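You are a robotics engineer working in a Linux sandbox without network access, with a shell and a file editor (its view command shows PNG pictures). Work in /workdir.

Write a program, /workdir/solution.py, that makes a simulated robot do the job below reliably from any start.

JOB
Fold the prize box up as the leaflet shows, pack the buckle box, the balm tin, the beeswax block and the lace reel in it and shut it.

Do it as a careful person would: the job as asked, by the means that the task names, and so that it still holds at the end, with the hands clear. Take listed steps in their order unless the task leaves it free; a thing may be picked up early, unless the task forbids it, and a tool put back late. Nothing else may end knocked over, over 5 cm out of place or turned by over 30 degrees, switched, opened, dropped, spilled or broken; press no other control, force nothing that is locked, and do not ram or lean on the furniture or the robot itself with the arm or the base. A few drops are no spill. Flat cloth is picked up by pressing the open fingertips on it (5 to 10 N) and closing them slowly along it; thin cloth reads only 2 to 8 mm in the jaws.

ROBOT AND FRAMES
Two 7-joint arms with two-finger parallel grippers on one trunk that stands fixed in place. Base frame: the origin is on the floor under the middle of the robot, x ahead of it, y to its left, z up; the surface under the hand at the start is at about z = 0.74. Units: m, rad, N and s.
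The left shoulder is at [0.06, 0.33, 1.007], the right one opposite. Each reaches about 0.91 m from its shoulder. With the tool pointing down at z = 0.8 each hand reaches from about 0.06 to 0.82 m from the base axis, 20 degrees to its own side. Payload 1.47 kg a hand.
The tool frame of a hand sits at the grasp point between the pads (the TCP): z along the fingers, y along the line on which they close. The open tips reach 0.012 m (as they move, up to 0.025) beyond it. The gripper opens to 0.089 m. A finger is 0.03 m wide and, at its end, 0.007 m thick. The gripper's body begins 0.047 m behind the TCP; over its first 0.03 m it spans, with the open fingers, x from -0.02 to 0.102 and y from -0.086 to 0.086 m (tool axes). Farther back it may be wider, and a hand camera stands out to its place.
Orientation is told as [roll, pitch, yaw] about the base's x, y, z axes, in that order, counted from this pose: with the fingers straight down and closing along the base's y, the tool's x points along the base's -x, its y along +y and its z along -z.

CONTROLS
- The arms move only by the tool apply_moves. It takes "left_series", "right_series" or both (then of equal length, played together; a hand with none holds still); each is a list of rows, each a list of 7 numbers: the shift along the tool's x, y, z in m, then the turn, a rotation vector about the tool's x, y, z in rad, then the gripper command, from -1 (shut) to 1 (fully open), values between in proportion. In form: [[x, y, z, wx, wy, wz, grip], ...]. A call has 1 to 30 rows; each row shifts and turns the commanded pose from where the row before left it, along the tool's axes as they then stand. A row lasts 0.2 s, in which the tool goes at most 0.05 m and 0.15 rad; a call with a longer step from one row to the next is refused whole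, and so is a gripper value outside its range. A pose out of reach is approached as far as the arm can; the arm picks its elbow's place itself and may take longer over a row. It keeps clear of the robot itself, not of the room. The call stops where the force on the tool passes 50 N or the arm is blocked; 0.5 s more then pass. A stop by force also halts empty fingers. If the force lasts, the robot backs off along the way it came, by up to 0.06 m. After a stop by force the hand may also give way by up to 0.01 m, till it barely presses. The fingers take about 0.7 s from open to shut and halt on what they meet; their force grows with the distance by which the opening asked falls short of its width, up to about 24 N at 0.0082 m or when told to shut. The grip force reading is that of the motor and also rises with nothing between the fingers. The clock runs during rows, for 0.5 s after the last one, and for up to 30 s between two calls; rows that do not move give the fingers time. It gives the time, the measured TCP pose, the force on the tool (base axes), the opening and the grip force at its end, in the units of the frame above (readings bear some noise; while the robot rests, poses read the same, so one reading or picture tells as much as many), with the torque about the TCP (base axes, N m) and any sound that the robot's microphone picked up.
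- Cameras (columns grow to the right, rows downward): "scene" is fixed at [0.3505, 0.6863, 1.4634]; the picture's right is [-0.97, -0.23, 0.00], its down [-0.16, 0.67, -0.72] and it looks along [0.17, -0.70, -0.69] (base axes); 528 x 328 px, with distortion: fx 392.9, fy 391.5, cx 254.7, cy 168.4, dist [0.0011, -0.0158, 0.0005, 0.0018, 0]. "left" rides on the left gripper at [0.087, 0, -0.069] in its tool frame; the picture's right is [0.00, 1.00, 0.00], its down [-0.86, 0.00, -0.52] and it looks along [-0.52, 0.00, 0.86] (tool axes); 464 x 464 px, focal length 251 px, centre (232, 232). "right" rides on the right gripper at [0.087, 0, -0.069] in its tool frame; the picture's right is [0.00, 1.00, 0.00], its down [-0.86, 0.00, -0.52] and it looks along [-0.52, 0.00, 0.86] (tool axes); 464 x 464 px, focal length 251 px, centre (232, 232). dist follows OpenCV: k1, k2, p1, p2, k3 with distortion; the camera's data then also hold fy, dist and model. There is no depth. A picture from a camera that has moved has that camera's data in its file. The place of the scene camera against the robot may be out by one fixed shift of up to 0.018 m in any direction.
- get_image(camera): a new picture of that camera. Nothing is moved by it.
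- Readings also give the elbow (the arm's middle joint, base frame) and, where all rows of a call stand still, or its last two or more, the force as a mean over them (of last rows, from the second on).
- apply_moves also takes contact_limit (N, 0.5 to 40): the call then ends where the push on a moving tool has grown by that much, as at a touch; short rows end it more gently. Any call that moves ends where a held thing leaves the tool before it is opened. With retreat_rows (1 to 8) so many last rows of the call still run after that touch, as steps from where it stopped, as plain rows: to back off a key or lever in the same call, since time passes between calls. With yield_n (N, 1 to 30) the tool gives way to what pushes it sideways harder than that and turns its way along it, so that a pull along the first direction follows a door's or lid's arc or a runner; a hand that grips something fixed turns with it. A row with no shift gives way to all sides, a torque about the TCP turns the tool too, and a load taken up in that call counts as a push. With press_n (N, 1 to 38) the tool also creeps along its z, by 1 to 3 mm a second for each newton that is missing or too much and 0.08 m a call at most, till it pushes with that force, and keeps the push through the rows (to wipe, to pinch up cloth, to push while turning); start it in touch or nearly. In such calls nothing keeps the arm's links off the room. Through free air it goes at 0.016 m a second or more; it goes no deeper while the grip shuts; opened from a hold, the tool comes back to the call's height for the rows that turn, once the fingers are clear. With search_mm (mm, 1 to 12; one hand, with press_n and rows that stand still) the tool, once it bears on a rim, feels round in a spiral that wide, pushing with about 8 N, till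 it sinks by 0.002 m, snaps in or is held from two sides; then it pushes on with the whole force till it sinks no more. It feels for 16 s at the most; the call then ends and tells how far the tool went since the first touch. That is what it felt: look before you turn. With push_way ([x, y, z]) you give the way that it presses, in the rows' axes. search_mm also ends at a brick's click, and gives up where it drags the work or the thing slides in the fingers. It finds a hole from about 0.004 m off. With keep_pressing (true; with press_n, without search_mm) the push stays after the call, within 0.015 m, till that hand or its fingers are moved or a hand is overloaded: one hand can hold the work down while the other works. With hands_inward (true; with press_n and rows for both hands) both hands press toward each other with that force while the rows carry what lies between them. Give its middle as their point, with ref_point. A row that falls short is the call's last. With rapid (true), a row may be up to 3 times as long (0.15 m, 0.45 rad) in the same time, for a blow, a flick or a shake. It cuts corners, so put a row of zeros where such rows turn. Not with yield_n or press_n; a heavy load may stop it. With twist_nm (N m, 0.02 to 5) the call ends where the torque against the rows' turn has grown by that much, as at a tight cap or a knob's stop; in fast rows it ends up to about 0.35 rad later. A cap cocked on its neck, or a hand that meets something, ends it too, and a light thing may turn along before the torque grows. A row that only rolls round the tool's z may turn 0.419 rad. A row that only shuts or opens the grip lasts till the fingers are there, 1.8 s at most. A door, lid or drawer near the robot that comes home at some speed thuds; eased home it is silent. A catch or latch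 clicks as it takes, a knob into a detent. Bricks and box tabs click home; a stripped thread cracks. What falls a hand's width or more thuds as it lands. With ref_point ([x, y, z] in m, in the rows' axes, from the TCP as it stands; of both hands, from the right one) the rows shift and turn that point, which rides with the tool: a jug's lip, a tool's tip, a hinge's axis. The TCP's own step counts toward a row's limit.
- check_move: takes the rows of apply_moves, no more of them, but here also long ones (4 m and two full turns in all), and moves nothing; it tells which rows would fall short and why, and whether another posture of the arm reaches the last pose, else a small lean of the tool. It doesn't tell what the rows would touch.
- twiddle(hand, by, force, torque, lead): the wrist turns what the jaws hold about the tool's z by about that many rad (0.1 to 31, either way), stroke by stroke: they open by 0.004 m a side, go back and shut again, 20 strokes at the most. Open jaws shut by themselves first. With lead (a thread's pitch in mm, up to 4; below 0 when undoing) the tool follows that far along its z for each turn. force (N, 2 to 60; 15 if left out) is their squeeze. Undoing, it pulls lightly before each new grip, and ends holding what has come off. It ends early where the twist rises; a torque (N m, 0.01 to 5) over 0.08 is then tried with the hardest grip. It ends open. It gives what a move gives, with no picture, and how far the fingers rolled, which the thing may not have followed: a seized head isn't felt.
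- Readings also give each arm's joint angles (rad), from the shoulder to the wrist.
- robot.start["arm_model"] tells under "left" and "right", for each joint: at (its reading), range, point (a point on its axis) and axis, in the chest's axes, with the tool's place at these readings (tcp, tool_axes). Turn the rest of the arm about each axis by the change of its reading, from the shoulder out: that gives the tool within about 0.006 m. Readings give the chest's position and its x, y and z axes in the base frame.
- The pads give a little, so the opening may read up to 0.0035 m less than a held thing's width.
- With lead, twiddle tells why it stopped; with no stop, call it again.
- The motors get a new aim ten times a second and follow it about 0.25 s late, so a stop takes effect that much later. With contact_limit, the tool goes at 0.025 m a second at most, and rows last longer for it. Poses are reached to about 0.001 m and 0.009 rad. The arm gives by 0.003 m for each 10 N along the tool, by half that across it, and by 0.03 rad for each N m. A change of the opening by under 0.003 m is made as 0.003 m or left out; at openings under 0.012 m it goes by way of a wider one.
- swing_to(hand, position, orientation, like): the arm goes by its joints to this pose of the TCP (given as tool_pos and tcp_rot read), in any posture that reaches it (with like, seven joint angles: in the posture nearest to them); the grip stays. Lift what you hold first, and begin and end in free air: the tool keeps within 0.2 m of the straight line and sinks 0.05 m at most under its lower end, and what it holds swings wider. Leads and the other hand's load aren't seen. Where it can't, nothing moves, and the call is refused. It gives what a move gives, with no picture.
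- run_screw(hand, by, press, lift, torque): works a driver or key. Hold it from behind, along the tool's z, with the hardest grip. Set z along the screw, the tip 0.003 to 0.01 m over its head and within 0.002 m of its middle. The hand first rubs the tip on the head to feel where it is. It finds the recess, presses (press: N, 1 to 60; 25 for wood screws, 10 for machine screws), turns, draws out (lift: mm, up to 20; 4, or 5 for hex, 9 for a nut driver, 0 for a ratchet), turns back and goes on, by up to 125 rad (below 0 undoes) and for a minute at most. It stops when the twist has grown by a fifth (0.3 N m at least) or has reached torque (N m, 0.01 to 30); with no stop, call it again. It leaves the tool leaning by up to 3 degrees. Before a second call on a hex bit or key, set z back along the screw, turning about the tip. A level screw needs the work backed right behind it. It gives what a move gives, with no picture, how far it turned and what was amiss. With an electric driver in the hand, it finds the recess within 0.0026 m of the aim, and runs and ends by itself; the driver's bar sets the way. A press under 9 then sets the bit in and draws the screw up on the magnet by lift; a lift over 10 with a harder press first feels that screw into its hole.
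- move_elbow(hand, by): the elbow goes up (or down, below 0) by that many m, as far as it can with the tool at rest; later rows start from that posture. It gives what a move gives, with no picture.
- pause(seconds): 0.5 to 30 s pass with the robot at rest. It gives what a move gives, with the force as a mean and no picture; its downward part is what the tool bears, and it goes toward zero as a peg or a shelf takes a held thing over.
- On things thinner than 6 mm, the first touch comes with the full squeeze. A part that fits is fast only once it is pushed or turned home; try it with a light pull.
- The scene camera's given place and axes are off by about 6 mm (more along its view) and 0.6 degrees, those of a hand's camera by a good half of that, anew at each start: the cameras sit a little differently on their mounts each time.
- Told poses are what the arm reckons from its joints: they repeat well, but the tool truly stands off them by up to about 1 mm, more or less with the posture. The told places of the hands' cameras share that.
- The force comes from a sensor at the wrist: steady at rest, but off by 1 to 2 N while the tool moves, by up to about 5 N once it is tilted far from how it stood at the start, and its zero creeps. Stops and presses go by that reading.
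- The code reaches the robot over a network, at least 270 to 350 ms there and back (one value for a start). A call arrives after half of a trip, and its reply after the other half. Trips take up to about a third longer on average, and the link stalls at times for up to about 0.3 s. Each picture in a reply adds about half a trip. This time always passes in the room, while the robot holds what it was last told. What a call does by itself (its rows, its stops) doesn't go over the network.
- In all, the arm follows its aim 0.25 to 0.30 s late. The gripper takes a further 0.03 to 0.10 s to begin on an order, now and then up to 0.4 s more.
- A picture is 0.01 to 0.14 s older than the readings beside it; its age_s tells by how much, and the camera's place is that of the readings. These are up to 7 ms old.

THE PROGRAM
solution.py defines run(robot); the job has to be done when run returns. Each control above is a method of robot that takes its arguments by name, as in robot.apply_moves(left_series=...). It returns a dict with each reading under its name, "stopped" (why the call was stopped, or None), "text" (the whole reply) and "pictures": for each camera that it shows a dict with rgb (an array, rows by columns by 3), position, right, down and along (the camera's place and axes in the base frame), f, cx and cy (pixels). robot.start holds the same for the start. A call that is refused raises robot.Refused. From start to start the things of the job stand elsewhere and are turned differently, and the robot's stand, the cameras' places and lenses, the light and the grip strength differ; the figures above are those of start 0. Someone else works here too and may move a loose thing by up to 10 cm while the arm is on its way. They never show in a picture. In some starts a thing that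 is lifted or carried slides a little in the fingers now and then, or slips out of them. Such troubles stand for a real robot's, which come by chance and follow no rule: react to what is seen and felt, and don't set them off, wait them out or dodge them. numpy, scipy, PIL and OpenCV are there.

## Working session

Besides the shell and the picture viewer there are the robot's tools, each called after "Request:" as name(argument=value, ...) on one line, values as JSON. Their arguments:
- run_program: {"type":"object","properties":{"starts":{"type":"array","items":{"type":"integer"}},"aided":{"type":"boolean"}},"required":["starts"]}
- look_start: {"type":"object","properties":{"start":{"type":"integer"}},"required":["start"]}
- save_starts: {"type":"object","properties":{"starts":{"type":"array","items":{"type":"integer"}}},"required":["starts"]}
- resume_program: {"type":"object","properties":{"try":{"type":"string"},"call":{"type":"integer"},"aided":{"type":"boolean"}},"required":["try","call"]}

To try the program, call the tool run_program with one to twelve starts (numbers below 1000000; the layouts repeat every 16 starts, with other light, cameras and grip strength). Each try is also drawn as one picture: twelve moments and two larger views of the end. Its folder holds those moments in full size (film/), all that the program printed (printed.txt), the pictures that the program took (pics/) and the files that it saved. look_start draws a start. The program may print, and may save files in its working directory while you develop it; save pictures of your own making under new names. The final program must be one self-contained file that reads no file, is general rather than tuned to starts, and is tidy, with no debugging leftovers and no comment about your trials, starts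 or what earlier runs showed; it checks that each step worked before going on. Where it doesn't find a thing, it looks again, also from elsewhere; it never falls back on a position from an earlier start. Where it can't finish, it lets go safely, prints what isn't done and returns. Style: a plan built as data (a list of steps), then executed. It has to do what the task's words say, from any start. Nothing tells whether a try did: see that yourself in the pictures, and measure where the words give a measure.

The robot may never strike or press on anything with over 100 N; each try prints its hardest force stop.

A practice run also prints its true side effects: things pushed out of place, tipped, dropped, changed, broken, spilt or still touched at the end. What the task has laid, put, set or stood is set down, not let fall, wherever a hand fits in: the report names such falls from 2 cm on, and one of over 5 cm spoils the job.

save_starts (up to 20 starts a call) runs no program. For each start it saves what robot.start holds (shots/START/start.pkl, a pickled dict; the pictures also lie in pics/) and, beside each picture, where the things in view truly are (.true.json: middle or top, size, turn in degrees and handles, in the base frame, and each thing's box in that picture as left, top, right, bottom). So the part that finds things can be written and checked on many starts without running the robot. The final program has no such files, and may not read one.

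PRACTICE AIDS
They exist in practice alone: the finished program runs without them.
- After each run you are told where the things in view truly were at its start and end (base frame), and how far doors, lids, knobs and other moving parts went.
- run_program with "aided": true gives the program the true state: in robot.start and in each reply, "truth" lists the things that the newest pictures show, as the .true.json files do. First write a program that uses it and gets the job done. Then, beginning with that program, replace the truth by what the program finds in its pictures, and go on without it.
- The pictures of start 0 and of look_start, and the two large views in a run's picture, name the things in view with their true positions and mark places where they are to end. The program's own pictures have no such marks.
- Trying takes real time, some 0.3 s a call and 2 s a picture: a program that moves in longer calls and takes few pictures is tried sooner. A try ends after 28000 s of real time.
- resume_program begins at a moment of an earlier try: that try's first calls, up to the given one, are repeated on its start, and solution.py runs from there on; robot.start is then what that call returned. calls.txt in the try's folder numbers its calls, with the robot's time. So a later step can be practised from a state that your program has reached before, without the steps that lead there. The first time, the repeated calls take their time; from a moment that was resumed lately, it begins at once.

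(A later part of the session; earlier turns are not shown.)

```bash
cd /workdir; sed -n 260,312p src/skills.py; cat src/job.py; cat src/dev.py
```

```text
        self.move({"right": at(12, *[pad(outer(*k), 40) for k in ((80, 35, 3, 38), (60, 25, 2, 42), (52, 22, 2, 60))])})
        self.move({"right": at(10, self.arms.pose["right"].but(grip=-1))})
        self.expect({"front wall": 52, "wall top": 25})
        return hinge

    def lock_front(self):
        """Rolls the front over the ears and down inside, and pushes it home till its tabs click into the base."""
        arms, frame, back = self.arms, self.frame, self.frame.axes[:, 1]
        holder, hinge, pushes = ((22, 48), 27 * way(135), 495, 34), FRONT, [0]
        roll = [(46, 15, 0, 35, 6), (65, 28, 3), (85, 36, 6), (90, 50, 8), (90, 80, 10), (90, 90, 35)]
        curled = self.curled or self.angle("wall top") > 45
        if curled:                      # the finger has to stay near the top till the ears hold the curl
            roll = [(20, 60, 35, 15, 6), (50, 60, 35, 15), (90, 80, 10, 5, 2), (90, 90, 20, 10), (90, 90, 35, 22), (90, 90, 45)]
        self.square()
        if self.angle("front wall") < 30 and not curled:
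            hinge = self.lift_front(holder)
        else:
            self.hold("left", *holder)

        def on(wall, top, inner, r=35, off=0):
            lean = np.interp(wall + top + inner, [100, 180, 220], [16, 4, -2])
            return frame.touch(*skin((33, hinge[1]), 270, (49, wall), (6.7, top), (r, inner), off=off), 270, lean * way(270))

        def gap():
            return frame.local(arms.measured("right").tip)[1] - hinge[1]

        held = arms.pose["left"]
        self.move({"right": self.travel("right", on(*roll[0]), 125) + at(20, on(*roll[0]))})
        self.move({"right": at(5, *[on(*k) for k in roll[1:] + [(90, 90, 55, 42), (90, 90, 66, 44)]])})
        with suppress(Trouble):         # the jolt with which the wall snaps through may end a call
            for i in range(16):
                pushes.append(arms.force("right") @ back)
                if pushes[-1] > 36 or gap() < 23 or "click" in arms.reply["text"]:
                    break
                rise = 0.7 * np.clip(TABLE + 5 + 0.45 * i - arms.measured("right").tip[2], -3, 3) - 0.3
                share = min(pushes[-1] / 2 + 1, 13) + arms.force("left") @ back         # the table bears the rest
                self.move({"right": at(3, arms.pose["right"].moved(-3 * back + rise * UP)),
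                           "left": at(3, arms.pose["left"].moved(np.clip(share / 2, -3, 3) * back))})
        self.curled |= max(pushes) > 3
        if not arms.clicks and (gap() > 31 or max(pushes) < 3):
            raise Trouble("the inner wall does not go home")
        with suppress(Trouble):
            self.move({"right": at(2, arms.pose["right"].at_height(-3)), "left": at(1, arms.pose["left"])})
        self.move({"right": at(3, arms.measured("right").at_height(-1).moved(-4 * back)), "left": at(1, held)})
        seat = frame.touch((-68, frame.local(arms.measured("right").tip)[1] - 19.5, 53), UP, ALONG["left"], (-28, 0, 0))
        self.move({"left": self.travel("left", seat.moved(100 * back), 85) + at(30, seat.at_height(85), seat.moved(14 * UP))
                   + at(4, seat.moved(-3 * UP))})
        for _ in range(6):
            if arms.force("left")[2] < 28:
                self.move({"left": at(3, arms.pose["left"].moved(-3 * UP))})
        self.move({"left": at(8, seat.at_height(85)), "right": at(2, arms.measured("right").moved(8 * back + 3 * UP))})
        self.eyes.box, self.eyes.loose = self.eyes.box.folded(LOCKED), []



EARS = 55       # an ear turned this far is pushed the rest of the way by its wall
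Step = namedtuple("Step", "name station act done states")


def fold_step(name, station, act, wanted, tried=range(0, 126, 5)):
    """A step that is done when the panels rest within the wanted angles."""
    return Step(name, station, act, lambda eyes: all(low <= eyes.box.angles[panel] <= high
                                                     for panel, (low, high) in wanted.items()),
                [[{panel: angle} for angle in tried] for panel in wanted])


def pack_step(things):
    """A step that packs the last of these things, and is done when the others still lie in their spots too."""
    return Step("pack the " + things[-1].name, LID_RIGHT, lambda hands: hands.pack(things),
                lambda eyes: all(map(eyes.packed, things)), [])


PLAN = [
    *[fold_step(f"fold up the {h} side", FRONT_NEAR, lambda hands, h=h: hands.raise_side(h), {h + " side": (84, 110)})
      for h in HANDS],
    *[fold_step(f"turn in the {h} ears", FRONT_NEAR, lambda hands, h=h: hands.turn_ears(h),
                {h + " front ear": (EARS, 180), h + " back ear": (EARS, 180)}, range(-30, 91, 6)) for h in HANDS],
    Step("roll the front over and lock its tabs", AT_EDGE, Hands.lock_front,
         lambda eyes: eyes.box.angles["inner wall"] == 90 and eyes.arms.clicks > 0,
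         [[LOCKED] + [{"front wall": wall, "wall top": top, "inner wall": inner, "left front ear": 86, "right front ear": 86}
                      for wall in range(0, 73, 8) for top, inner in ((0, 0), (25, 0), (57, 35))]]),
    fold_step("raise the back wall", LID_RIGHT, Hands.raise_back, {"back wall": (18, 90)}, range(0, 70, 3)),
    fold_step("lay the lid back", LID_RIGHT, Hands.lay_back, {"back wall": (-5, 13)}, range(0, 50, 3)),
    *[fold_step(f"fold up the {h} wing", LID_FAR, lambda hands, h=h: hands.raise_wing(h), {h + " wing": (88, 115)})
      for h in ("right", "left")],
    fold_step("fold up the flap", LID_RIGHT, Hands.raise_flap, {"flap": (58, 100)}),
    fold_step("raise the lid", LID_RIGHT, Hands.raise_back, {"back wall": (18, 90)}, range(0, 70, 3)),
    *[pack_step(THINGS[:i + 1]) for i in range(len(THINGS))],
    Step("shut the lid", LID_RIGHT, Hands.shut,
         lambda eyes: eyes.box.covered and eyes.lid_angle() > 173,
         [[{"back wall": wall, "lid": lid} for wall in range(0, 91, 10) for lid in range(0, 91, 10)]]),
]


class Job:
    def __init__(self, robot):
        self.arms = Arms(robot)
        self.eyes = Eyes(self.arms)
        self.hands = Hands(self.arms, self.eyes)

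    def bring(self, station):
        """Slides the box to where the step can be done."""
        eyes = self.eyes
        for _ in range(8):
            goal = station.goal(eyes.ground, eyes.box.frame)
            if goal is None:
                return
            self.hands.slide(route(eyes.ground, eyes.box, goal))
            eyes.look()
        raise Trouble("the box does not come to its place")

    def do(self, step):
        """Tries the step till the pictures show it done."""
        eyes, begun, troubled = self.eyes, False, False
        for _ in range(8):
            try:
                if not eyes.calibrated:
                    eyes.survey()
                elif troubled:
                    eyes.look(step.states if begun else ())
                    if begun and step.done(eyes):
                        return True
                self.bring(step.station)
                if not eyes.calibrated:
                    eyes.calibrate()
                begun, troubled = True, False
                step.act(self.hands)
                eyes.look(step.states)
                if step.done(eyes):
                    return True
                print(step.name + ": not done yet")
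            except (Trouble, self.arms.robot.Refused) as trouble:
                print(f"{step.name}: {trouble}")
                self.hands.withdraw()
                troubled = True
        return False


def run(robot):
    job = Job(robot)
    for i, step in enumerate(PLAN):
        if not job.do(step):
            print("Not done:", "; ".join(left.name for left in PLAN[i:]))
            return


import pickle, zlib, base64, inspect, time
np.set_printoptions(suppress=True,linewidth=200,precision=1)
SH={'right side':'RS','left side':'LS','right front ear':'RFE','left front ear':'LFE','right back ear':'RBE','left back ear':'LBE','front wall':'FW','wall top':'WT','inner wall':'IW','back wall':'BW','lid':'LID','flap':'FL','right wing':'RW','left wing':'LW'}
TN={k:'prize box '+{'flap':'lid flap','right wing':'right lid wing','left wing':'left lid wing'}.get(k,k) for k in SH}
DBG={'job':None,'T':{},'ang':{},'looks':[],'step':'','pics':[],'n':0,'log':open('moves.txt','w')}
KEEP=True; JOINTS=False; GUIDE=False; RESUME=None; UNTIL=99
def _truth(reply):
    for t in reply.get('truth') or []: DBG['T'][t['name']]=t
def _true_box():
    T=DBG['T']
    if 'prize box' not in T: return None
    t=T['prize box']; return Box(Frame(1000*t['centre'][0],1000*t['centre'][1],wrap(t['yaw'],-130)),{k:T[v]['now'] for k,v in TN.items() if v in T})
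def _state():
    b=_true_box(); o=''
    if b is None: return o
    F=DBG['job'].eyes.box.frame; c=F.local(b.frame.origin); o+=f" box({c[0]:.0f},{c[1]:.0f}) {wrap(b.frame.yaw-F.yaw):.0f}/{DBG['T']['prize box'].get('tilt')}"
    for k,v in SH.items():
        if abs(b.angles[k]-DBG['ang'].get(k,0))>=1.5: o+=f" {v}={b.angles[k]:.0f}"; DBG['ang'][k]=b.angles[k]
    return o
def _log(o): DBG['log'].write(o+'\n'); DBG['log'].flush()
def _note(self,part):
    DBG.setdefault('poses',[]).extend((DBG['step'],h,DBG['job'].eyes.box.frame.place,p.tip,p.axes,p.heading) for h in part if part[h] for p in part[h])
    _truth(self.reply); F=DBG['job'].eyes.box.frame
    fr=[f for f in inspect.stack(0)[1:6] if f.function not in('move','_pause','_move')][0]
    o=f"{DBG['n']} {fr.function} t={self.reply['clock']}"
    for h in HANDS:
        f=self.force(h)@F.axes; m=self.measured(h); c=self.pose[h]
        if h in part:
            t=F.local(m.tip); o+=f" {h[0].upper()}({t[0]:.0f},{t[1]:.0f},{t[2]:.0f}) e{np.linalg.norm(m.tip-c.tip):.0f}"
            if JOINTS or abs(self.reply[h+'_joint angles'][0])>2.2: o+=' q'+','.join(f'{v:.0f}' for v in np.degrees(self.reply[h+'_joint angles']))
            if c.grip>-1 or self.width(h)>1: o+=f" w{self.width(h):.0f}"
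        if np.linalg.norm(f)>1.4: o+=f" {h[0]}F({f[0]:.0f},{f[1]:.0f},{f[2]:.0f})"
    notes=' | '.join(l for l in self.reply['text'].split('\n') if not l.startswith(('left_','right_','clock','chest','left joints','right joints','stops so far','force stops so far')))
    notes=notes.replace("the force on the tool changed by as much as was asked; the commanded pose now lies on the row's line, as far along as the tool got",'touch')
    _log(o+_state()+' '+notes[:260])
    if notes and not notes.endswith('touch') and 'click' not in notes: print('   !',fr.function,self.reply['clock'],notes[:200])
Arms.note=_note
_p0=Arms.pause
def _pause(self,seconds): _p0(self,seconds); self.note({})
Arms.pause=_pause
Hands.felt=lambda self,*a:_log('    felt '+' '.join(f'{v:.1f}' if v is not None else 'None' for v in a))
class _Robot:
    def __init__(self,r): self.r=r; self.start=r.start; self.Refused=r.Refused
    def __getattr__(self,k):
        def call(**a):
            out=getattr(self.r,k)(**a); DBG['n']+=1; _truth(out)
            if k=='get_image':
                p=dict(out['pictures'][a['camera']]); p['rgb']=cv2.imencode('.png',p['rgb'])[1]
                e=DBG['job'].eyes
                DBG['pics'].append(dict(hand=a['camera'],picture=p,mount=e.mounts.get(a['camera']),step=DBG['step'],n=DBG['n'],T=dict(DBG['T']),place=e.box.frame.place,angles=dict(e.box.angles),loose=list(e.loose),by=[f.function for f in inspect.stack(0)[1:6]]))
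            return out
        return call
def _looked(self,box,views):
    t=_true_box(); s=box.support(views,2); o=f"  look {DBG['n']} t={self.arms.reply['clock']:.0f} {box.frame.place.round()} s={s[0]/max(s[1],1):.2f}/{s[1]:.0f}"
    locked=t is not None and t.angles['inner wall']>80 and box.angles['inner wall']==90
    keys=[k for k in SH if not(locked and k in LOCKED)]
    if t is not None:
        c=t.frame.local(box.frame.origin); o+=f" err({c[0]:.1f},{c[1]:.1f},{box.frame.yaw-t.frame.yaw:.1f})"
    for k in keys:
        if (t is not None and abs(t.angles[k]-box.angles[k])>6) or abs(box.angles[k]-DBG.setdefault('shown',{}).get(k,0))>3:
            o+=f" {SH[k]}={box.angles[k]:.0f}"+(f"/{t.angles[k]:.0f}" if t is not None else ''); DBG['shown'][k]=box.angles[k]
    bad=t is not None and (np.hypot(*c[:2])>6 or abs(box.frame.yaw-t.frame.yaw)>2 or any(abs(t.angles[k]-box.angles[k])>(10 if k in self.loose and 'ear' not in k and k!='flap' else 40) for k in keys))
    if GUIDE and bad:
        box.__init__(t.frame,{**t.angles,**(LOCKED if locked else {})}); o+=' GUIDED'
    if bad and views: print(o)
    _log(o)
Eyes.looked=_looked
def _save(job,i):
    e=job.eyes
    S=dict(i=i,pose={h:(p.tip,p.heading,p.lean,p.grip) for h,p in job.arms.pose.items()},zero=job.arms.zero,mounts=e.mounts,place=e.box.frame.place,angles=e.box.angles,loose=e.loose,bent=dict(job.hands.bent),curled=job.hands.curled,clicks=job.arms.clicks,cal=e.calibrated,n=DBG['n'],
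           things={t.name:tuple(s) if s else None for t,s in e.things.items()},ground=e.ground and (e.ground.edge,e.ground.map.clip(-120,120).astype(np.int8)))
    open('states.txt','a').write(f"{i} {DBG['n']} "+base64.b64encode(zlib.compress(pickle.dumps(S))).decode()+'\n')
def _load(job):
    S=pickle.loads(zlib.decompress(base64.b64decode(RESUME))); e=job.eyes
    job.arms.pose={h:Pose(*p) for h,p in S['pose'].items()} if KEEP else job.arms.pose; job.arms.zero=S['zero']; e.mounts=S['mounts']; e.box=Box(Frame(*S["place"]),{**S["angles"],**(LOCKED if S["angles"]["inner wall"]==90 else {})}); e.loose=S['loose']; job.hands.bent=S["bent"]; job.hands.curled=S.get("curled",False); job.arms.clicks=S.get('clicks',0); e.calibrated=S['cal']; DBG['n']=S['n']
    e.things={t:S['things'][t.name] and Sighting(*S['things'][t.name]) for t in THINGS}
    e.ground=Ground.__new__(Ground); e.ground.edge,e.ground.map=S['ground'][0],S['ground'][1].astype(float)
    return S['i']
DROPS=0; _m0=Arms.move; _dropped=[]
def _move(self,paths,laden=False,**o):
    if DROPS and laden and not o and DBG['step'].startswith('pack') and _dropped.count(DBG['step'])<DROPS and inspect.stack(0)[1].function=='pack':
        _dropped.append(DBG['step']); poses=self.sample(paths)['left']; rng=np.random.default_rng(int(abs(poses[0].tip[0])*1000))
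        top=[i for i,p in enumerate(poses) if p.tip[2]>TABLE+75]; k=max(1,int(rng.choice(top[-4:] if rng.random()<.6 else top))-1); g=min(1.0,grip_for(self.width('left')+16))
        _m0(self,{'left':at(1e3,*poses[:k],*[p.but(grip=g) for p in poses[k:min(k+3,top[-1]+1)]],poses[min(k+2,top[-1])].but(grip=g))},laden=True)
        raise Trouble('test drop')
    return _m0(self,paths,laden,**o)
Arms.move=_move
_pk0=Hands.pick
def _pick(self,thing):
    t=DBG['T'].get(thing.name)
    if t: _log(f"    true {thing.name} {self.frame.local(1000*np.array(t['centre'])).round()} tilt {t['tilt']} yaw {wrap(t['yaw']-self.frame.yaw):.0f}")
    return _pk0(self,thing)
Hands.pick=_pick
_i0=Job.__init__; _do0=Job.do; _run0=run
def _init(self,robot):
    _i0(self,robot); DBG['job']=self; DBG['first']=_load(self) if RESUME else 0
def _do(self,step):
    i=[s is step for s in PLAN].index(True)
    if i<DBG['first']: return True
    _save(self,i)
    if i>UNTIL: raise StopIteration
    DBG['step']=step.name; o=f"[{i}] {step.name} (call {DBG['n']})"; _log(o+''.join(' q'+','.join(f'{v:.0f}' for v in np.degrees(self.arms.reply[h+'_joint angles'])) for h in HANDS))
    return _do0(self,step)
Job.__init__=_init; Job.do=_do
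def run(robot):
    _truth(robot.start)
    try: _run0(_Robot(robot))
    except StopIteration: pass
    finally: pickle.dump(DBG['pics'],open('pics.pkl','wb')); pickle.dump(DBG.get('poses'),open('poses.pkl','wb'))
```

```bash
cd /workdir; cat src/motion.py; cat src/route.py
```

```text
import re
from collections import namedtuple
from contextlib import suppress
from itertools import cycle, product

import cv2
import numpy as np
from scipy.ndimage import binary_fill_holes, distance_transform_edt
from scipy.spatial.transform import Rotation

# Lengths are in mm and angles in degrees, except where the robot is spoken to.
HANDS = ("left", "right")
SIGN = {"left": -1, "right": 1}
OTHER = {"left": "right", "right": "left"}
OUT = {"left": 180, "right": 0}
TABLE = 740.0
TIP = 24.5                      # shut finger tips beyond the TCP
SIDE = 15.0                     # half the width of a finger
NOSE = np.array([(x, y, z) for x in (-SIDE, SIDE) for y, z in ((6.5, 0), (-6.5, 0), (13, -7), (-13, -7))])
SHOULDER = {"left": np.array([60.0, 330.0]), "right": np.array([60.0, -330.0])}
SHOULDER_HEIGHT = 1007.0
WRIST = 250.0                   # up the tool from the tips
NEAREST, REACH = 218.0, 695.0   # of the wrist from the shoulder, on the level
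DOWN = np.diag([-1.0, 1.0, -1.0])
UP = np.array([0.0, 0.0, 1.0])


def vec(*a):
    return np.array(a, float)


def sin(a):
    return np.sin(np.radians(a))


def cos(a):
    return np.cos(np.radians(a))


def way(heading):
    return vec(cos(heading), sin(heading), 0)


def turn(rotvec):
    return Rotation.from_rotvec(np.radians(rotvec)).as_matrix()


def grip_for(width):
    return width / 44.35 - 1


def tips_beyond(width):
    """How far open finger tips reach beyond shut ones."""
    return np.interp(grip_for(width), [-1, -0.5, 0, 0.5, 1], [24.5, 25, 23.3, 19.3, 12.1]) - TIP


def wrap(a, middle=0.0):
    return (a - middle + 180.0) % 360.0 - 180.0 + middle


def outward(hand, place):
    """The heading from the hand's shoulder to the place, within the range of its wrist."""
    x, y = place[:2] - SHOULDER[hand]
    return np.degrees(np.arctan2(y, x)) + (360 if hand == "left" else 0)


def within_reach(hand, pose):
    """The pose, drawn toward the shoulder till the elbow stays well bent."""
    x, y, z = pose.tip - WRIST * pose.axes[:, 2] - (*SHOULDER[hand], SHOULDER_HEIGHT)
    return pose.moved(vec(x, y, 0) * min(0, np.sqrt((REACH - 15) ** 2 - z ** 2) / np.hypot(x, y) - 1))


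class Pose:
    """A hand: where its shut tips are, the heading of its camera side, its lean and its grip."""

    def __init__(self, tip, heading, lean=(0, 0, 0), grip=-1.0):
        self.tip, self.heading, self.lean, self.grip = vec(*tip), heading, vec(*lean), grip

    @property
    def axes(self):
        return turn(np.cross(UP, self.lean)) @ turn(UP * (self.heading - 180)) @ DOWN

    @property
    def tcp(self):
        return self.tip - TIP * self.axes[:, 2]

    def turned(self, axes):
        """This pose with these tool axes; its heading stays within half a turn."""
        back = -axes[:, 2]
        lean = vec(back[0], back[1], 0) * np.degrees(np.arccos(min(back[2], 1))) / max(np.hypot(*back[:2]), 1e-9)
        side = turn(-np.cross(UP, lean)) @ axes[:, 0]
        return self.but(heading=wrap(np.degrees(np.arctan2(side[1], side[0])), self.heading), lean=lean)

    def but(self, **changes):
        return Pose(**{**vars(self), **changes})

    def moved(self, by):
        return self.but(tip=self.tip + by)

    def at_height(self, z):
        return self.but(tip=vec(self.tip[0], self.tip[1], TABLE + z))

    def toward(self, other, s):
        return Pose(self.tip + s * (other.tip - self.tip), self.heading + s * (other.heading - self.heading),
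                    self.lean + s * (other.lean - self.lean), other.grip)


class Frame:
    """The box's own frame: x to its right side, y to its lid, z up from the table."""

    def __init__(self, x, y, yaw):
        self.place, self.origin, self.yaw, self.axes = vec(x, y, yaw), vec(x, y, TABLE), yaw, turn(UP * yaw)

    def point(self, p):
        return self.origin + np.asarray(p, float) @ self.axes.T

    def local(self, p):
        return (np.asarray(p, float) - self.origin) @ self.axes

    def pose(self, p, heading, lean=(0, 0, 0), grip=-1.0, by=(0, 0, 0)):
        """The pose that puts the hand's point `by` (tool axes, from the tips) at p."""
        pose = Pose(self.point(p), heading + self.yaw, self.axes @ vec(*lean), grip)
        return pose.moved(-pose.axes @ vec(*by))

    def touch(self, p, normal, heading, lean=(0, 0, 0)):
        """Shut fingers that touch, at p, a face with this outward normal."""
        depth = -NOSE @ self.pose(p, heading, lean).axes.T @ (self.axes @ normal)
        share = np.exp((depth - depth.max()) / 0.7)
        return self.pose(p, heading, lean, by=share @ NOSE / share.sum())

    def pad(self, p, heading, out, width, lean):
        """Open fingers that lean toward `out`, with the tip of the pad on that side at p."""
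        side = np.sign(way(heading - 90) @ way(out))
        return self.pose(p, heading, way(out) * lean, grip_for(width), by=(0, side * width / 2, tips_beyond(width)))


class Trouble(Exception):
    pass


class Arms:
    """Plays waypoints as rows and keeps track of the commanded poses, which the robot does not tell."""

    READING = np.diag([0.6, 0.6, 0.6, 0.3, 0.3, 0.3]) ** 2

    def __init__(self, robot):
        self.robot, self.reply, self.pose, self.doubt = robot, robot.start, {}, {}
        self.zero, self.clicks = dict.fromkeys(HANDS, 0.0), 0
        for hand in HANDS:
            roll = np.degrees(self.reply[hand + "_joint angles"][6])
            grip = -1.0 if self.width(hand) < 4 else min(1.0, grip_for(self.width(hand)))
            self.pose[hand] = Pose((0, 0, 0), 330 + roll if hand == "left" else 40 - roll, grip=grip)
            self.restart(hand)

    def ask(self, control, **arguments):
        self.reply = getattr(self.robot, control)(**arguments)
        self.clicks += self.reply["text"].count("click")

    def measured(self, hand):
        axes = Rotation.from_euler("xyz", self.reply[hand + "_tcp_rot"]).as_matrix() @ DOWN
        return self.pose[hand].turned(axes).but(tip=1000 * vec(*self.reply[hand + "_tool_pos"]) + TIP * axes[:, 2])

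    def restart(self, hand):
        self.pose[hand], self.doubt[hand] = self.measured(hand), self.READING.copy()

    def track(self, hand, went):
        """Kalman step: in free air the reading shows where the commanded pose lies."""
        carry = np.eye(6)
        carry[:3, 3:] = np.radians(np.cross(went, np.eye(3)))
        self.doubt[hand] = doubt = carry @ self.doubt[hand] @ carry.T + 0.01 * self.READING
        pose, seen = self.pose[hand], self.measured(hand)
        miss = vec(*seen.tip - pose.tip, *Rotation.from_matrix(seen.axes @ pose.axes.T).as_rotvec(degrees=True))
        if np.linalg.norm(self.force(hand)) < 1.2:
            gain = doubt @ np.linalg.inv(doubt + self.READING)
            fix = gain @ miss
            self.pose[hand] = pose.moved(fix[:3]).turned(turn(fix[3:]) @ pose.axes)
            self.doubt[hand] = doubt - gain @ doubt

    def force(self, hand):
        return vec(*self.reply[hand + "_ft_force"]) - self.zero[hand]

    def tare(self, hand):
        self.zero[hand] = self.zero[hand] + self.force(hand)

    def width(self, hand):
        return 1000 * self.reply[hand + "_width"]

    def sample(self, paths):
        """Poses row by row for {hand: [(pose, mm per row), ...]}; a hand that is done waits."""
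        series = {}
        for hand, path in paths.items():
            now, poses = self.pose[hand], []
            for goal, step in path:
                swing = abs(goal.heading - now.heading) + np.linalg.norm(goal.lean - now.lean)
                shift = max(np.linalg.norm(goal.tcp - now.tcp), np.linalg.norm(goal.tip - now.tip))
                n = max(1, int(np.ceil(max(shift / step, swing / 8.4) - 1e-6)))
                poses += [now.toward(goal, (i + 1) / n) for i in range(n)]
                now = goal
            series[hand] = poses
        n = max(map(len, series.values()))
        return {hand: poses + poses[-1:] * (n - len(poses)) for hand, poses in series.items()}

    def rows(self, hand, poses):
        rows = []
        for a, b in zip([self.pose[hand]] + poses, poses):
            shift = a.axes.T @ (b.tcp - a.tcp) / 1000
            rows.append([float(v) for v in (*shift, *Rotation.from_matrix(a.axes.T @ b.axes).as_rotvec(), b.grip)])
        return rows

    def move(self, paths, laden=False, **options):
        """Plays the paths; gives False where a contact_limit ended them."""
        series = self.sample(paths)
        while any(series.values()):
            part, before = {hand: poses[:30] for hand, poses in series.items()}, dict(self.pose)
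            self.ask("apply_moves", **{h + "_series": self.rows(h, p) for h, p in part.items()}, **options)
            self.pose.update({hand: poses[-1] for hand, poses in part.items()})
            self.note(part)
            stopped = self.reply["stopped"]
            short = [hand for hand in part if hand + " hand out of reach" in self.reply["text"]]
            for hand in HANDS if stopped or short else ():
                self.restart(hand)
            if stopped and "left the tool" in stopped and not laden:
                row = int(re.search(r"row (\d+)", stopped)[1])      # open fingers only grazed the card: go on
                series = self.sample({h: at(12, *series[h][row:] or series[h][-1:]) if h in series else at(5, before[h])
                                      for h in HANDS})
            elif stopped and "as much as was asked" in stopped:
                return False
            elif stopped or short:
                raise Trouble(stopped or "the " + short[0] + " hand did not reach its place")
            else:
                for hand in part:
                    self.track(hand, self.pose[hand].tip - before[hand].tip)
                series = {hand: poses[30:] for hand, poses in series.items()}
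        return True

    def pause(self, seconds):
        self.ask("pause", seconds=seconds)

    def unwind(self, hand, pose):
        """Swings to the pose with the elbow over the arm, if that has wandered to the side or locked straight."""
        joints = self.reply[hand + "_joint angles"]
        if abs(joints[2]) > 0.6 or joints[3] < 0.5:
            out = outward(hand, pose.tip)
            like = np.radians([SIGN[hand] * wrap(out), 0, 0, 120, 0, 50, SIGN[hand] * (out - pose.heading)])
            self.ask("swing_to", hand=hand, position=(pose.tcp / 1000).tolist(), like=like.tolist(),
                     orientation=Rotation.from_matrix(pose.axes @ DOWN).as_euler("xyz").tolist())
            self.pose[hand] = pose.but(grip=self.pose[hand].grip)
            self.restart(hand)
            self.note({hand: 0})

    def travel(self, hand, goal, z):
        """The path to above the goal that keeps at least z over the table."""
        return at(48, *[pose.at_height(max(z, pose.tip[2] - TABLE)) for pose in (self.pose[hand], goal)])

    def note(self, part):
        pass


def at(step, *poses):
    return [(pose, step) for pose in poses]



def placed(places, points):
    """Where points of the box's frame lie on the table, for many places (x, y, yaw) of the box at once."""
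    (x, y), c, s = np.transpose(points), cos(places[..., 2:]), sin(places[..., 2:])
    return np.stack([places[..., :1] + c * x - s * y, places[..., 1:2] + s * x + c * y], -1)


def stretch(hand, wrists):
    return np.linalg.norm(wrists - SHOULDER[hand], axis=-1).max(-1) - REACH


class Station:
    """How the box has to stand for some steps: its yaw, the room around it and where the wrists must get."""

    def __init__(self, yaws, area, wrists, overhang=None, then=None):
        self.yaws, self.wrists, self.overhang, self.then = yaws, wrists, overhang, then
        rim = np.vstack([np.linspace(a, b, 10, endpoint=False) for a, b in zip(area, area[1:] + area[:1])])
        self.area = np.vstack([rim, 0.5 * rim[::5]])

    def wants(self, ground, places):
        """By how many mm each need is missed at these places."""
        low, _, high = self.yaws
        wants = [-ground.room(placed(places, self.area)).min(-1),
                 ground.edge + 20 - placed(places, PANELS["base"][3])[..., 0].min(-1),
                 4 * np.maximum(low - places[..., 2], places[..., 2] - high)]
        for hand, points in self.wrists.items():
            wrists = placed(places, points)
            wants += [stretch(hand, wrists), NEAREST - np.linalg.norm(wrists - SHOULDER[hand], axis=-1).min(-1),
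                      135 - wrists[..., 0].min(-1)]
        if self.overhang:
            wants.append(placed(places, [self.overhang])[..., 0, 0] - ground.edge)
        return np.array(wants)

    def cost(self, ground, places):
        """Low where all needs are met with some to spare, and if possible those of the next station too."""
        cost = (np.maximum(self.wants(ground, places) + 20, 0) ** 2).sum(0) / 20 + 0.4 * abs(places[:, 2] - self.yaws[1])
        return cost + (0.1 * self.then.cost(ground, places) if self.then else 0)

    def goal(self, ground, frame):
        """The best place for the box, or None if it stands well enough."""
        low, _, high = self.yaws
        places = np.stack(np.meshgrid(np.arange(280, 600, 6.0), np.arange(-400, 120, 8.0), range(low, high, 4)), -1)
        places = places.reshape(-1, 3)
        best = places[(self.cost(ground, places) + 0.05 * np.linalg.norm(places[:, :2] - frame.origin[:2], axis=1)).argmin()]
        return None if self.wants(ground, frame.place).max() < max(0, self.wants(ground, best).max() + 8) else best


def route(ground, box, goal):
    """Places on the way to the goal, bowed so that the box keeps clear of things and stays on the table."""
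    start, outline = box.frame.place, box.frame.local(box.marks())[::4, :2]
    s = np.linspace(0, 1, 25)[:, None]
    bows = np.array([(x, y, share * (goal - start)[2]) for x in range(-60, 61, 20) for y in range(-160, 41, 20)
                     for share in (-0.25, 0, 0.25)])
    ways = start + s * (goal - start) + 4 * s * (1 - s) * bows[:, None]
    wants = [20 - ground.room(placed(ways, outline)).min(-1), ground.edge + 90 - ways[..., 0],
             stretch("left", placed(ways, [(0, -73)]))]
    return ways[((np.maximum(wants, 0) ** 2).sum(0).mean(1) + 0.2 * np.linalg.norm(bows, axis=1)).argmin()]


def paced(places):
    """The same way in even steps, one for each row."""
    steps = abs(np.diff(places, axis=0))
    gone = np.hstack([0, np.cumsum(np.hypot(*steps[:, :2].T) + 3.3 * steps[:, 2] + 1e-6)])
    marks = np.linspace(0, gone[-1], int(gone[-1] / 15) + 2)[1:]
    return np.transpose([np.interp(marks, gone, column) for column in places.T])


AT_EDGE = Station((-126, -90, -70), [(-100, -190), (100, -190), (155, 0), (135, 260), (80, 315), (-80, 315), (-135, 260), (-155, 0)],
                  {"left": [(-165, 0), (-60, 128), (-75, 30)], "right": [(165, 0), (0, -213), (34, -205)]}, overhang=(0, -158))
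FRONT_NEAR = Station((-126, -90, -70), [(-165, -140), (0, -190), (165, -140), (165, 140), (135, 260), (80, 315), (-80, 315),
                                        (-135, 260), (-165, 140)],
                     {"left": [(-58, 55), (-60, -105), (-60, 110), (-125, 112)],
                      "right": [(141, -81), (125, -112), (95, -125), (60, -105), (125, 112)]}, then=AT_EDGE)
LID_FAR = Station((-118, -90, -70), [(-110, -100), (110, -100), (180, 190), (140, 320), (-140, 320), (-180, 190)],
                  {"left": [(-114, 205), (-150, 212), (0, -73)], "right": [(114, 205), (150, 212)]})
LID_RIGHT = Station((-200, -180, -156), [(-110, -125), (110, -125), (140, 250), (40, 370), (-40, 370), (-140, 250)],
                    {"left": [(0, -190), (-45, 35), (76, 90)], "right": [(0, 470), (0, -73), (120, 60), (-110, 300)]})
```

```bash
cd /workdir; sed -n 1,300p src/see.py
```

```text
def strip(x0, x1, y0, y1):
    return [(x0, y0), (x1, y0), (x1, y1), (x0, y1)]


def panels():
    """The flat blank: for each panel its parent, a point of its hinge, the way it points and its outline."""
    found = {
        "base": (None, (0, 0), 0, strip(-91.5, 91.5, -76.5, 76.5)),
        "front wall": ("base", (0, -76.5), 270, strip(-91.5, 91.5, -76.5, -125.5)),
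        "wall top": ("front wall", (0, -125.5), 270, strip(-90, 90, -125.5, -132.2)),
        "inner wall": ("wall top", (0, -132.2), 270, [(88.5, -132.2), (86, -179), (-86, -179), (-88.5, -132.2)]),
        "back wall": ("base", (0, 76.5), 90, strip(-91.5, 91.5, 76.5, 126)),
        "lid": ("back wall", (0, 126), 90, strip(-87, 87, 126, 269)),
        "flap": ("lid", (0, 269), 90, [(81, 269), (70, 309), (-70, 309), (-81, 269)])}
    for hand, s in SIGN.items():
        for name, parent, hinge, out, outline in (
                (" side", "base", (91.5, 0), OUT[hand], strip(91.5, 140.5, -73.2, 73.2)),
                (" front ear", hand + " side", (0, -73.2), 270,
                 [(93, -73.2), (139.5, -73.2), (138.5, -113), (128, -132), (94, -132)]),
                (" back ear", hand + " side", (0, 73.2), 90,
                 [(93, 73.2), (139.5, 73.2), (138.5, 111), (128, 128.5), (94, 128.5)]),
                (" wing", "lid", (87, 0), OUT[hand],
                 [(87, 129), (103, 140), (117, 156), (126, 175), (126, 245.5), (87, 262.5)]),
                (" tab", "inner wall", (0, -179), 270, strip(33, 69, -179, -181.8))):
            found[hand + name] = (parent, (s * hinge[0], hinge[1]), out, [(s * x, y) for x, y in outline])
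    return found


PANELS = panels()
# The rolled front shows best by the inner rim of its top; so its model leans in as far as that rim.
LOCKED = {"front wall": 100, "wall top": 80, "inner wall": 90, "left side": 90, "right side": 90,
          "left front ear": 125, "right front ear": 125}


def rim_marks(pitch=5.0):
    """Marks along the rims of all panels: the panel's number, the place and the step to the next mark."""
    marks = []
    for number, (_, _, _, outline) in enumerate(PANELS.values()):
        for a, b in zip(outline, outline[1:] + outline[:1]):
            a, b = vec(*a, 1.5), vec(*b, 1.5)
            n = max(1, round(np.linalg.norm(b - a) / pitch))
            marks += [(number, a + (b - a) * (i + 0.5) / n, (b - a) / n) for i in range(n)]
    return map(np.array, zip(*marks))


OWNER, MARKS, STEPS = rim_marks()
CUT = np.array([name.endswith(("side", "ear", "wing", "flap")) for name in PANELS])[OWNER]
EAR = np.array([name.endswith("ear") for name in PANELS])[OWNER]


def sample(image, pixels):
    pixels = pixels.astype(np.float32)
    found = cv2.remap(image, pixels.reshape(len(pixels), -1, 2), None, cv2.INTER_LINEAR)
    return found.reshape(pixels.shape[:-1] + image.shape[2:])


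def grown(mask, px):
    """The mask grown by so many pixels, or shrunk if that is below zero."""
    disc = cv2.getStructuringElement(cv2.MORPH_ELLIPSE, (2 * abs(px) + 1,) * 2)
    return (cv2.dilate if px > 0 else cv2.erode)(mask.astype(np.uint8), disc) > 0


def unclipped(channel, guess):
    """A colour channel, with the guess in those places where too much light has clipped it."""
    return channel + np.clip((channel - 238) / 14, 0, 1) * np.maximum(guess - channel, 0)


class Camera:
    def __init__(self, position, axes, focal=250.0, centre=(232, 232)):
        self.position, self.axes, self.focal, self.centre = position, axes, focal, vec(*centre)

    def pixels(self, points):
        d = (points - self.position) @ self.axes
        return self.focal * d[..., :2] / np.maximum(d[..., 2:], 20.0) + self.centre

    def places(self, pixels, z):
        """Where the rays of these pixels meet the plane z above the table."""
        flat = (pixels - self.centre) / self.focal
        rays = np.concatenate([flat, np.ones_like(flat[..., :1])], -1) @ self.axes.T
        return self.position + rays * (TABLE + z - self.position[2]) / np.minimum(rays[..., 2:], -0.05)

    def reseated(self, mount):
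        return Camera(self.position + self.axes @ mount[:3], self.axes @ turn(mount[3:]), self.focal, self.centre)


class View:
    """A hand's picture. Its shade is high on wood and lower on card, whatever the wood's grain."""

    def __init__(self, hand, picture, mount):
        self.hand, axes = hand, np.array([picture["right"], picture["down"], picture["along"]], float).T
        self.told = Camera(1000 * vec(*picture["position"]), axes, picture["f"], (picture["cx"], picture["cy"]))
        self.camera = self.told.reseated(mount)
        self.rgb = cv2.GaussianBlur(picture["rgb"].astype(np.float32), (0, 0), 0.7)
        high, highest = np.percentile(self.rgb[:300, :, 0], (92, 99.7))
        if highest - high < 7:          # red piles up at this camera's white level
            self.rgb *= 255 / (highest + 1)
        red, green, blue = self.rgb.transpose(2, 0, 1)
        green = unclipped(green, 1.45 * blue * (blue < 225))
        red = unclipped(red, 1.25 * green * (blue < 225))
        wood = np.maximum(red + 0.5 * green - 0.85 * blue, 0)
        wood /= np.percentile(wood[:280], 88) + 1
        self.shade = np.log(wood + 0.15)
        bright = self.rgb.max(2)
        clear = ~grown(grown(bright < 0.33 * np.percentile(bright, 90), -3), 8)
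        clear[:4] = clear[385:] = clear[:, :4] = clear[:, -4:] = False
        self.clear = clear.astype(np.float32)
        brown = (red - blue > 0.16 * red) & (green > blue) & (red > 0.97 * green)
        self.brown, self.tan = brown.astype(np.float32), (brown & (wood > 0.42)).astype(np.float32)
        groove = cv2.dilate(cv2.morphologyEx(self.shade, cv2.MORPH_BLACKHAT, np.ones((5, 5))), np.ones((3, 3)))
        wide = cv2.dilate(groove, np.ones((3, 3)))
        grain = np.median(np.append(wide[:280][brown[:280]], 0.02))
        self.dark, self.faint = np.clip((groove - 0.09) / 0.05, -1, 1), np.clip((wide / grain - 3) / 1.5, -1, 1)

    def steps(self, pixels, normals, reach):
        """How the shade rises along each normal, at offsets of up to `reach` pixels."""
        offsets = np.arange(-reach - 1.5, reach + 1.6, 0.5)
        pixels = pixels[:, None] + offsets[:, None] * normals[:, None]
        line, brown = sample(self.shade, pixels), sample(self.brown, pixels)
        return offsets[3:-3], (line[:, 6:] - line[:, :-6]) * (brown[:, :-6] > 0.5)


class Box:
    """The box as it is believed to stand: its frame and the angles of its hinges."""

    def __init__(self, frame, angles=()):
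        self.frame, self.angles = frame, {**dict.fromkeys(PANELS, 0.0), **dict(angles)}
        placed = {None: (frame.axes, frame.origin)}
        for name, (parent, hinge, out, _) in PANELS.items():
            (axes, origin), hinge = placed[parent], vec(*hinge, 1.5)
            bent = axes @ turn(way(out - 90) * self.angles[name]) if self.angles[name] else axes
            placed[name] = (bent, origin + (axes - bent) @ hinge)
        self.axes, self.origins = map(np.array, zip(*[placed[name] for name in PANELS]))

    def folded(self, angles):
        return Box(self.frame, {**self.angles, **angles})

    @property
    def top(self):
        return max(self.marks()[:, 2].max() - TABLE, 52.0)

    @property
    def covered(self):
        return self.angles["back wall"] + self.angles["lid"] > 150

    def marks(self, which=slice(None), offset=0.0):
        owner = OWNER[which]
        return np.einsum("nij,nj->ni", self.axes[owner], MARKS[which] + offset) + self.origins[owner]

    def rims(self, camera):
        """The marks' pixels, the rims' normals there and the pixels from mark to mark."""
        pixels = camera.pixels(self.marks())
        along = camera.pixels(self.marks(offset=STEPS)) - pixels
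        length = np.linalg.norm(along, axis=1) + 1e-6
        return pixels, along[:, ::-1] * (1, -1) / length[:, None], length

    def silhouette(self, camera):
        """The marks on the box's outline in a picture: numbers, offsets to the face, pixels, normals, lengths."""
        cover = np.zeros((464, 464), np.uint8)
        for (_, _, _, outline), axes, origin in zip(PANELS.values(), self.axes, self.origins):
            corners = camera.pixels(np.array([(x, y, z) for x, y in outline for z in (0, 3)]) @ axes.T + origin)
            cv2.fillConvexPoly(cover, cv2.convexHull((16 * corners).astype(np.int32)), 1, shift=4)
        pixels, normals, length = self.rims(camera)
        thick = ((camera.pixels(self.marks(offset=1.5 * UP)) - pixels) * normals).sum(1)
        number = np.tile(np.arange(len(pixels)), 2)
        normals, thick = np.vstack([normals, -normals]), np.hstack([thick, -thick])
        pixels = pixels[number] + abs(thick)[:, None] * normals
        keep = sample(cover, pixels[:, None] + vec(2, 3.5, 5)[:, None] * normals[:, None]).max(1) == 0
        keep &= (abs(pixels - 232).max(1) < 226) & (length[number] > 0.8)
        return number[keep], np.sign(thick[keep])[:, None] * 1.5 * UP, pixels[keep], normals[keep], length[number[keep]]

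    def visible(self, view, camera=None):
        """The part of the silhouette that stands against the wood with nothing dark near it."""
        parts = self.silhouette(camera or view.camera)
        pixels, normals = parts[2:4]
        keep = sample(view.clear, pixels) * sample(view.tan, pixels + 6 * normals) > 0.9 if len(pixels) else []
        return [part[keep] for part in parts]

    def support(self, views, slack=1.5):
        """The pixels of outline that the pictures bear out, and those that they should."""
        found = expected = 0.0
        for view in views:
            _, _, pixels, normals, length = self.visible(view)
            if len(pixels):
                found += length @ np.clip((view.steps(pixels, normals, slack)[1].max(1) - 0.04) / 0.06, 0, 1)
                expected += length.sum()
        return found, expected

    def flutes(self, view):
        """By how many pixels the standing panels' dark cut edges are seen, rather than missed."""
        marks, (pixels, _, length) = self.marks(), self.rims(view.camera)
        rays = marks - view.camera.position
        edge_on = abs((rays * self.axes[OWNER, :, 2]).sum(1)) < 0.7 * np.linalg.norm(rays, axis=1)
        counts = length * edge_on * CUT * (marks[:, 2] > TABLE + 24) * sample(view.clear, pixels)
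        return counts @ np.where(EAR, sample(view.faint, pixels), sample(view.dark, pixels))


def fit(box, views, hinges=(), mounts=None, reaches=(10, 7, 4, 3, 2, 2)):
    """Lays the box's outline on the edges in the pictures. Given `mounts`, it corrects these camera seats too."""
    seats, n = list(mounts or ()), 3 + len(hinges)
    start = np.hstack([box.frame.origin[:2], box.frame.yaw, [box.angles[h] for h in hinges], *map((mounts or {}).get, seats)])
    spread = np.hstack([40, 40, 15, [12] * len(hinges), ([3.5] * 3 + [0.35] * 3) * len(seats)])
    usual = start * (np.arange(len(start)) < n)

    def state(p):
        tried = dict(zip(seats, p[n:].reshape(-1, 6)))
        cameras = [view.told.reseated(tried[view.hand]) if view.hand in tried else view.camera for view in views]
        return Box(Frame(*p[:3]), {**box.angles, **dict(zip(hinges, p[3:]))}), cameras

    p = start.copy()
    for reach in reaches:
        (now, cameras), matches = state(p), []
        for i, (view, camera) in enumerate(zip(views, cameras)):
            number, face, pixels, normals, _ = now.visible(view, camera)
            if len(number):
                offsets, rise = view.steps(pixels, normals, reach)
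                best = (np.sqrt(np.maximum(rise, 0)) * np.exp(-0.2 * (offsets / reach) ** 2)).argmax(1)
                trust = np.clip((rise[np.arange(len(best)), best] - 0.04) / 0.08, 0, 1)
                matches.append((i, number, face, pixels + offsets[best, None] * normals, normals, trust))
        if not matches:
            break

        def misses(q):
            there, seen = state(q)
            return np.hstack([((seen[i].pixels(there.marks(number, face)) - edge) * normals).sum(1)
                              for i, number, face, edge, normals, _ in matches])

        miss, step = misses(p), np.zeros(len(p))
        slopes = np.array([(misses(p + d) - miss) / 0.05 for d in 0.05 * np.eye(len(p))]).T
        for scale in (0.6 * reach, 0.3 * reach, 0.25 * reach):
            weights = np.hstack([m[-1] for m in matches]) / (1 + ((miss + slopes @ step) / scale) ** 2) / 4
            step = -np.linalg.solve((slopes.T * weights) @ slopes + np.diag(spread ** -2),
                                    (slopes.T * weights) @ miss + (p - usual) / spread ** 2)
        p += step
    box, cameras = state(p)
    if mounts:
        mounts.update(zip(seats, p[n:].reshape(-1, 6)))
        for view, camera in zip(views, cameras):
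            view.camera = camera
    return box


CELL = 4.0
GRID = np.stack(np.meshgrid(np.arange(100, 1000, CELL), np.arange(-760, 640, CELL), [TABLE], indexing="ij"), -1)[:, :, 0]


def from_above(view, z):
    """The pixels of the grid's cells, and how well the picture shows each."""
    pixels = view.camera.pixels(GRID + z * UP)
    rays = GRID + z * UP - view.camera.position
    steep = (rays[..., 2] / np.linalg.norm(rays, axis=-1)) ** 4
    return pixels, (steep * (rays @ view.camera.axes[:, 2] > 30) * (sample(view.clear, pixels) > 0.99)).astype(np.float32)


def search(box, views):
    """Finds the box anywhere on the table by matching its outline, at every turn, to the edges in the pictures."""
    z = 0.4 * np.percentile(box.marks()[:, 2] - TABLE, 80)
    field, weight = np.zeros((3, *GRID.shape[:2]), np.float32), 1e-3
    for view in views:
        pixels, shown = from_above(view, z)
        brown = sample(view.brown, pixels)
        rise = np.array(np.gradient(cv2.GaussianBlur(sample(view.shade, pixels), (0, 0), 0.8)))
        field[:2] += shown * grown(brown > 0.5, -2) * rise / np.maximum(np.hypot(*rise), 0.05)
        field[2] += shown * (1 - sample(view.tan, pixels))
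        weight = weight + shown
    field = [cv2.GaussianBlur(part / weight, (0, 0), 1.2) for part in field]
    above, model = Camera(vec(0, 60, TABLE + 330), np.diag([1.0, -1.0, -1.0])), Box(Frame(0, 0, 0), box.angles)
    _, _, pixels, normals, length = model.silhouette(above)
    rim, normals = above.places(pixels, z)[:, :2] - (0, 60), normals * (1, -1) * length[:, None]
    inside = 0.9 * (model.marks()[:, :2] - (0, 60))
    found = []
    for yaw in range(-300, 60, 4):
        axes, score = turn(UP * yaw)[:2, :2], 0
        for part, places, worth in zip(field, (rim, rim, inside), (*axes @ normals.T, -1.0)):
            kernel = np.zeros((161, 161), np.float32)
            np.add.at(kernel, tuple(np.rint(places @ axes.T / CELL).astype(int).clip(-80, 80).T + 80), worth)
            score = score + cv2.filter2D(part, -1, kernel, borderType=cv2.BORDER_CONSTANT)
        found.append((score.max(), *GRID[np.unravel_index(score.argmax(), score.shape)][:2] - axes @ (0, 60), yaw))
    peaks = [now for i, now in enumerate(found) if now >= max(found[i - 1], found[(i + 1) % len(found)])]
    fits = [fit(Box(Frame(*pose), box.angles), views) for _, *pose in sorted(peaks)[-4:]]
    return max(fits, key=lambda fitted: merit(fitted, views, 3))


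def merit(box, views, slack=1.5):
    found, expected = box.support(views, slack)
    return found - 0.5 * expected + (0 if box.covered else 0.5 * sum(map(box.flutes, views)))


def locate(box, views, states, loose):
    """Fits the box's place, picks the likeliest of the states and refines it along with the loose hinges."""
    box = fit(box, views, reaches=(10, 7, 4))
    for choices in states:
        box = max([box] + [box.folded(angles) for angles in choices], key=lambda tried: merit(tried, views, 2))
    return fit(box, views, loose, reaches=(5, 4, 3, 2, 2))


def borne_out(box, views):
    found, expected = box.support(views, 2)
    return found > max(0.55 * expected, 180)
```

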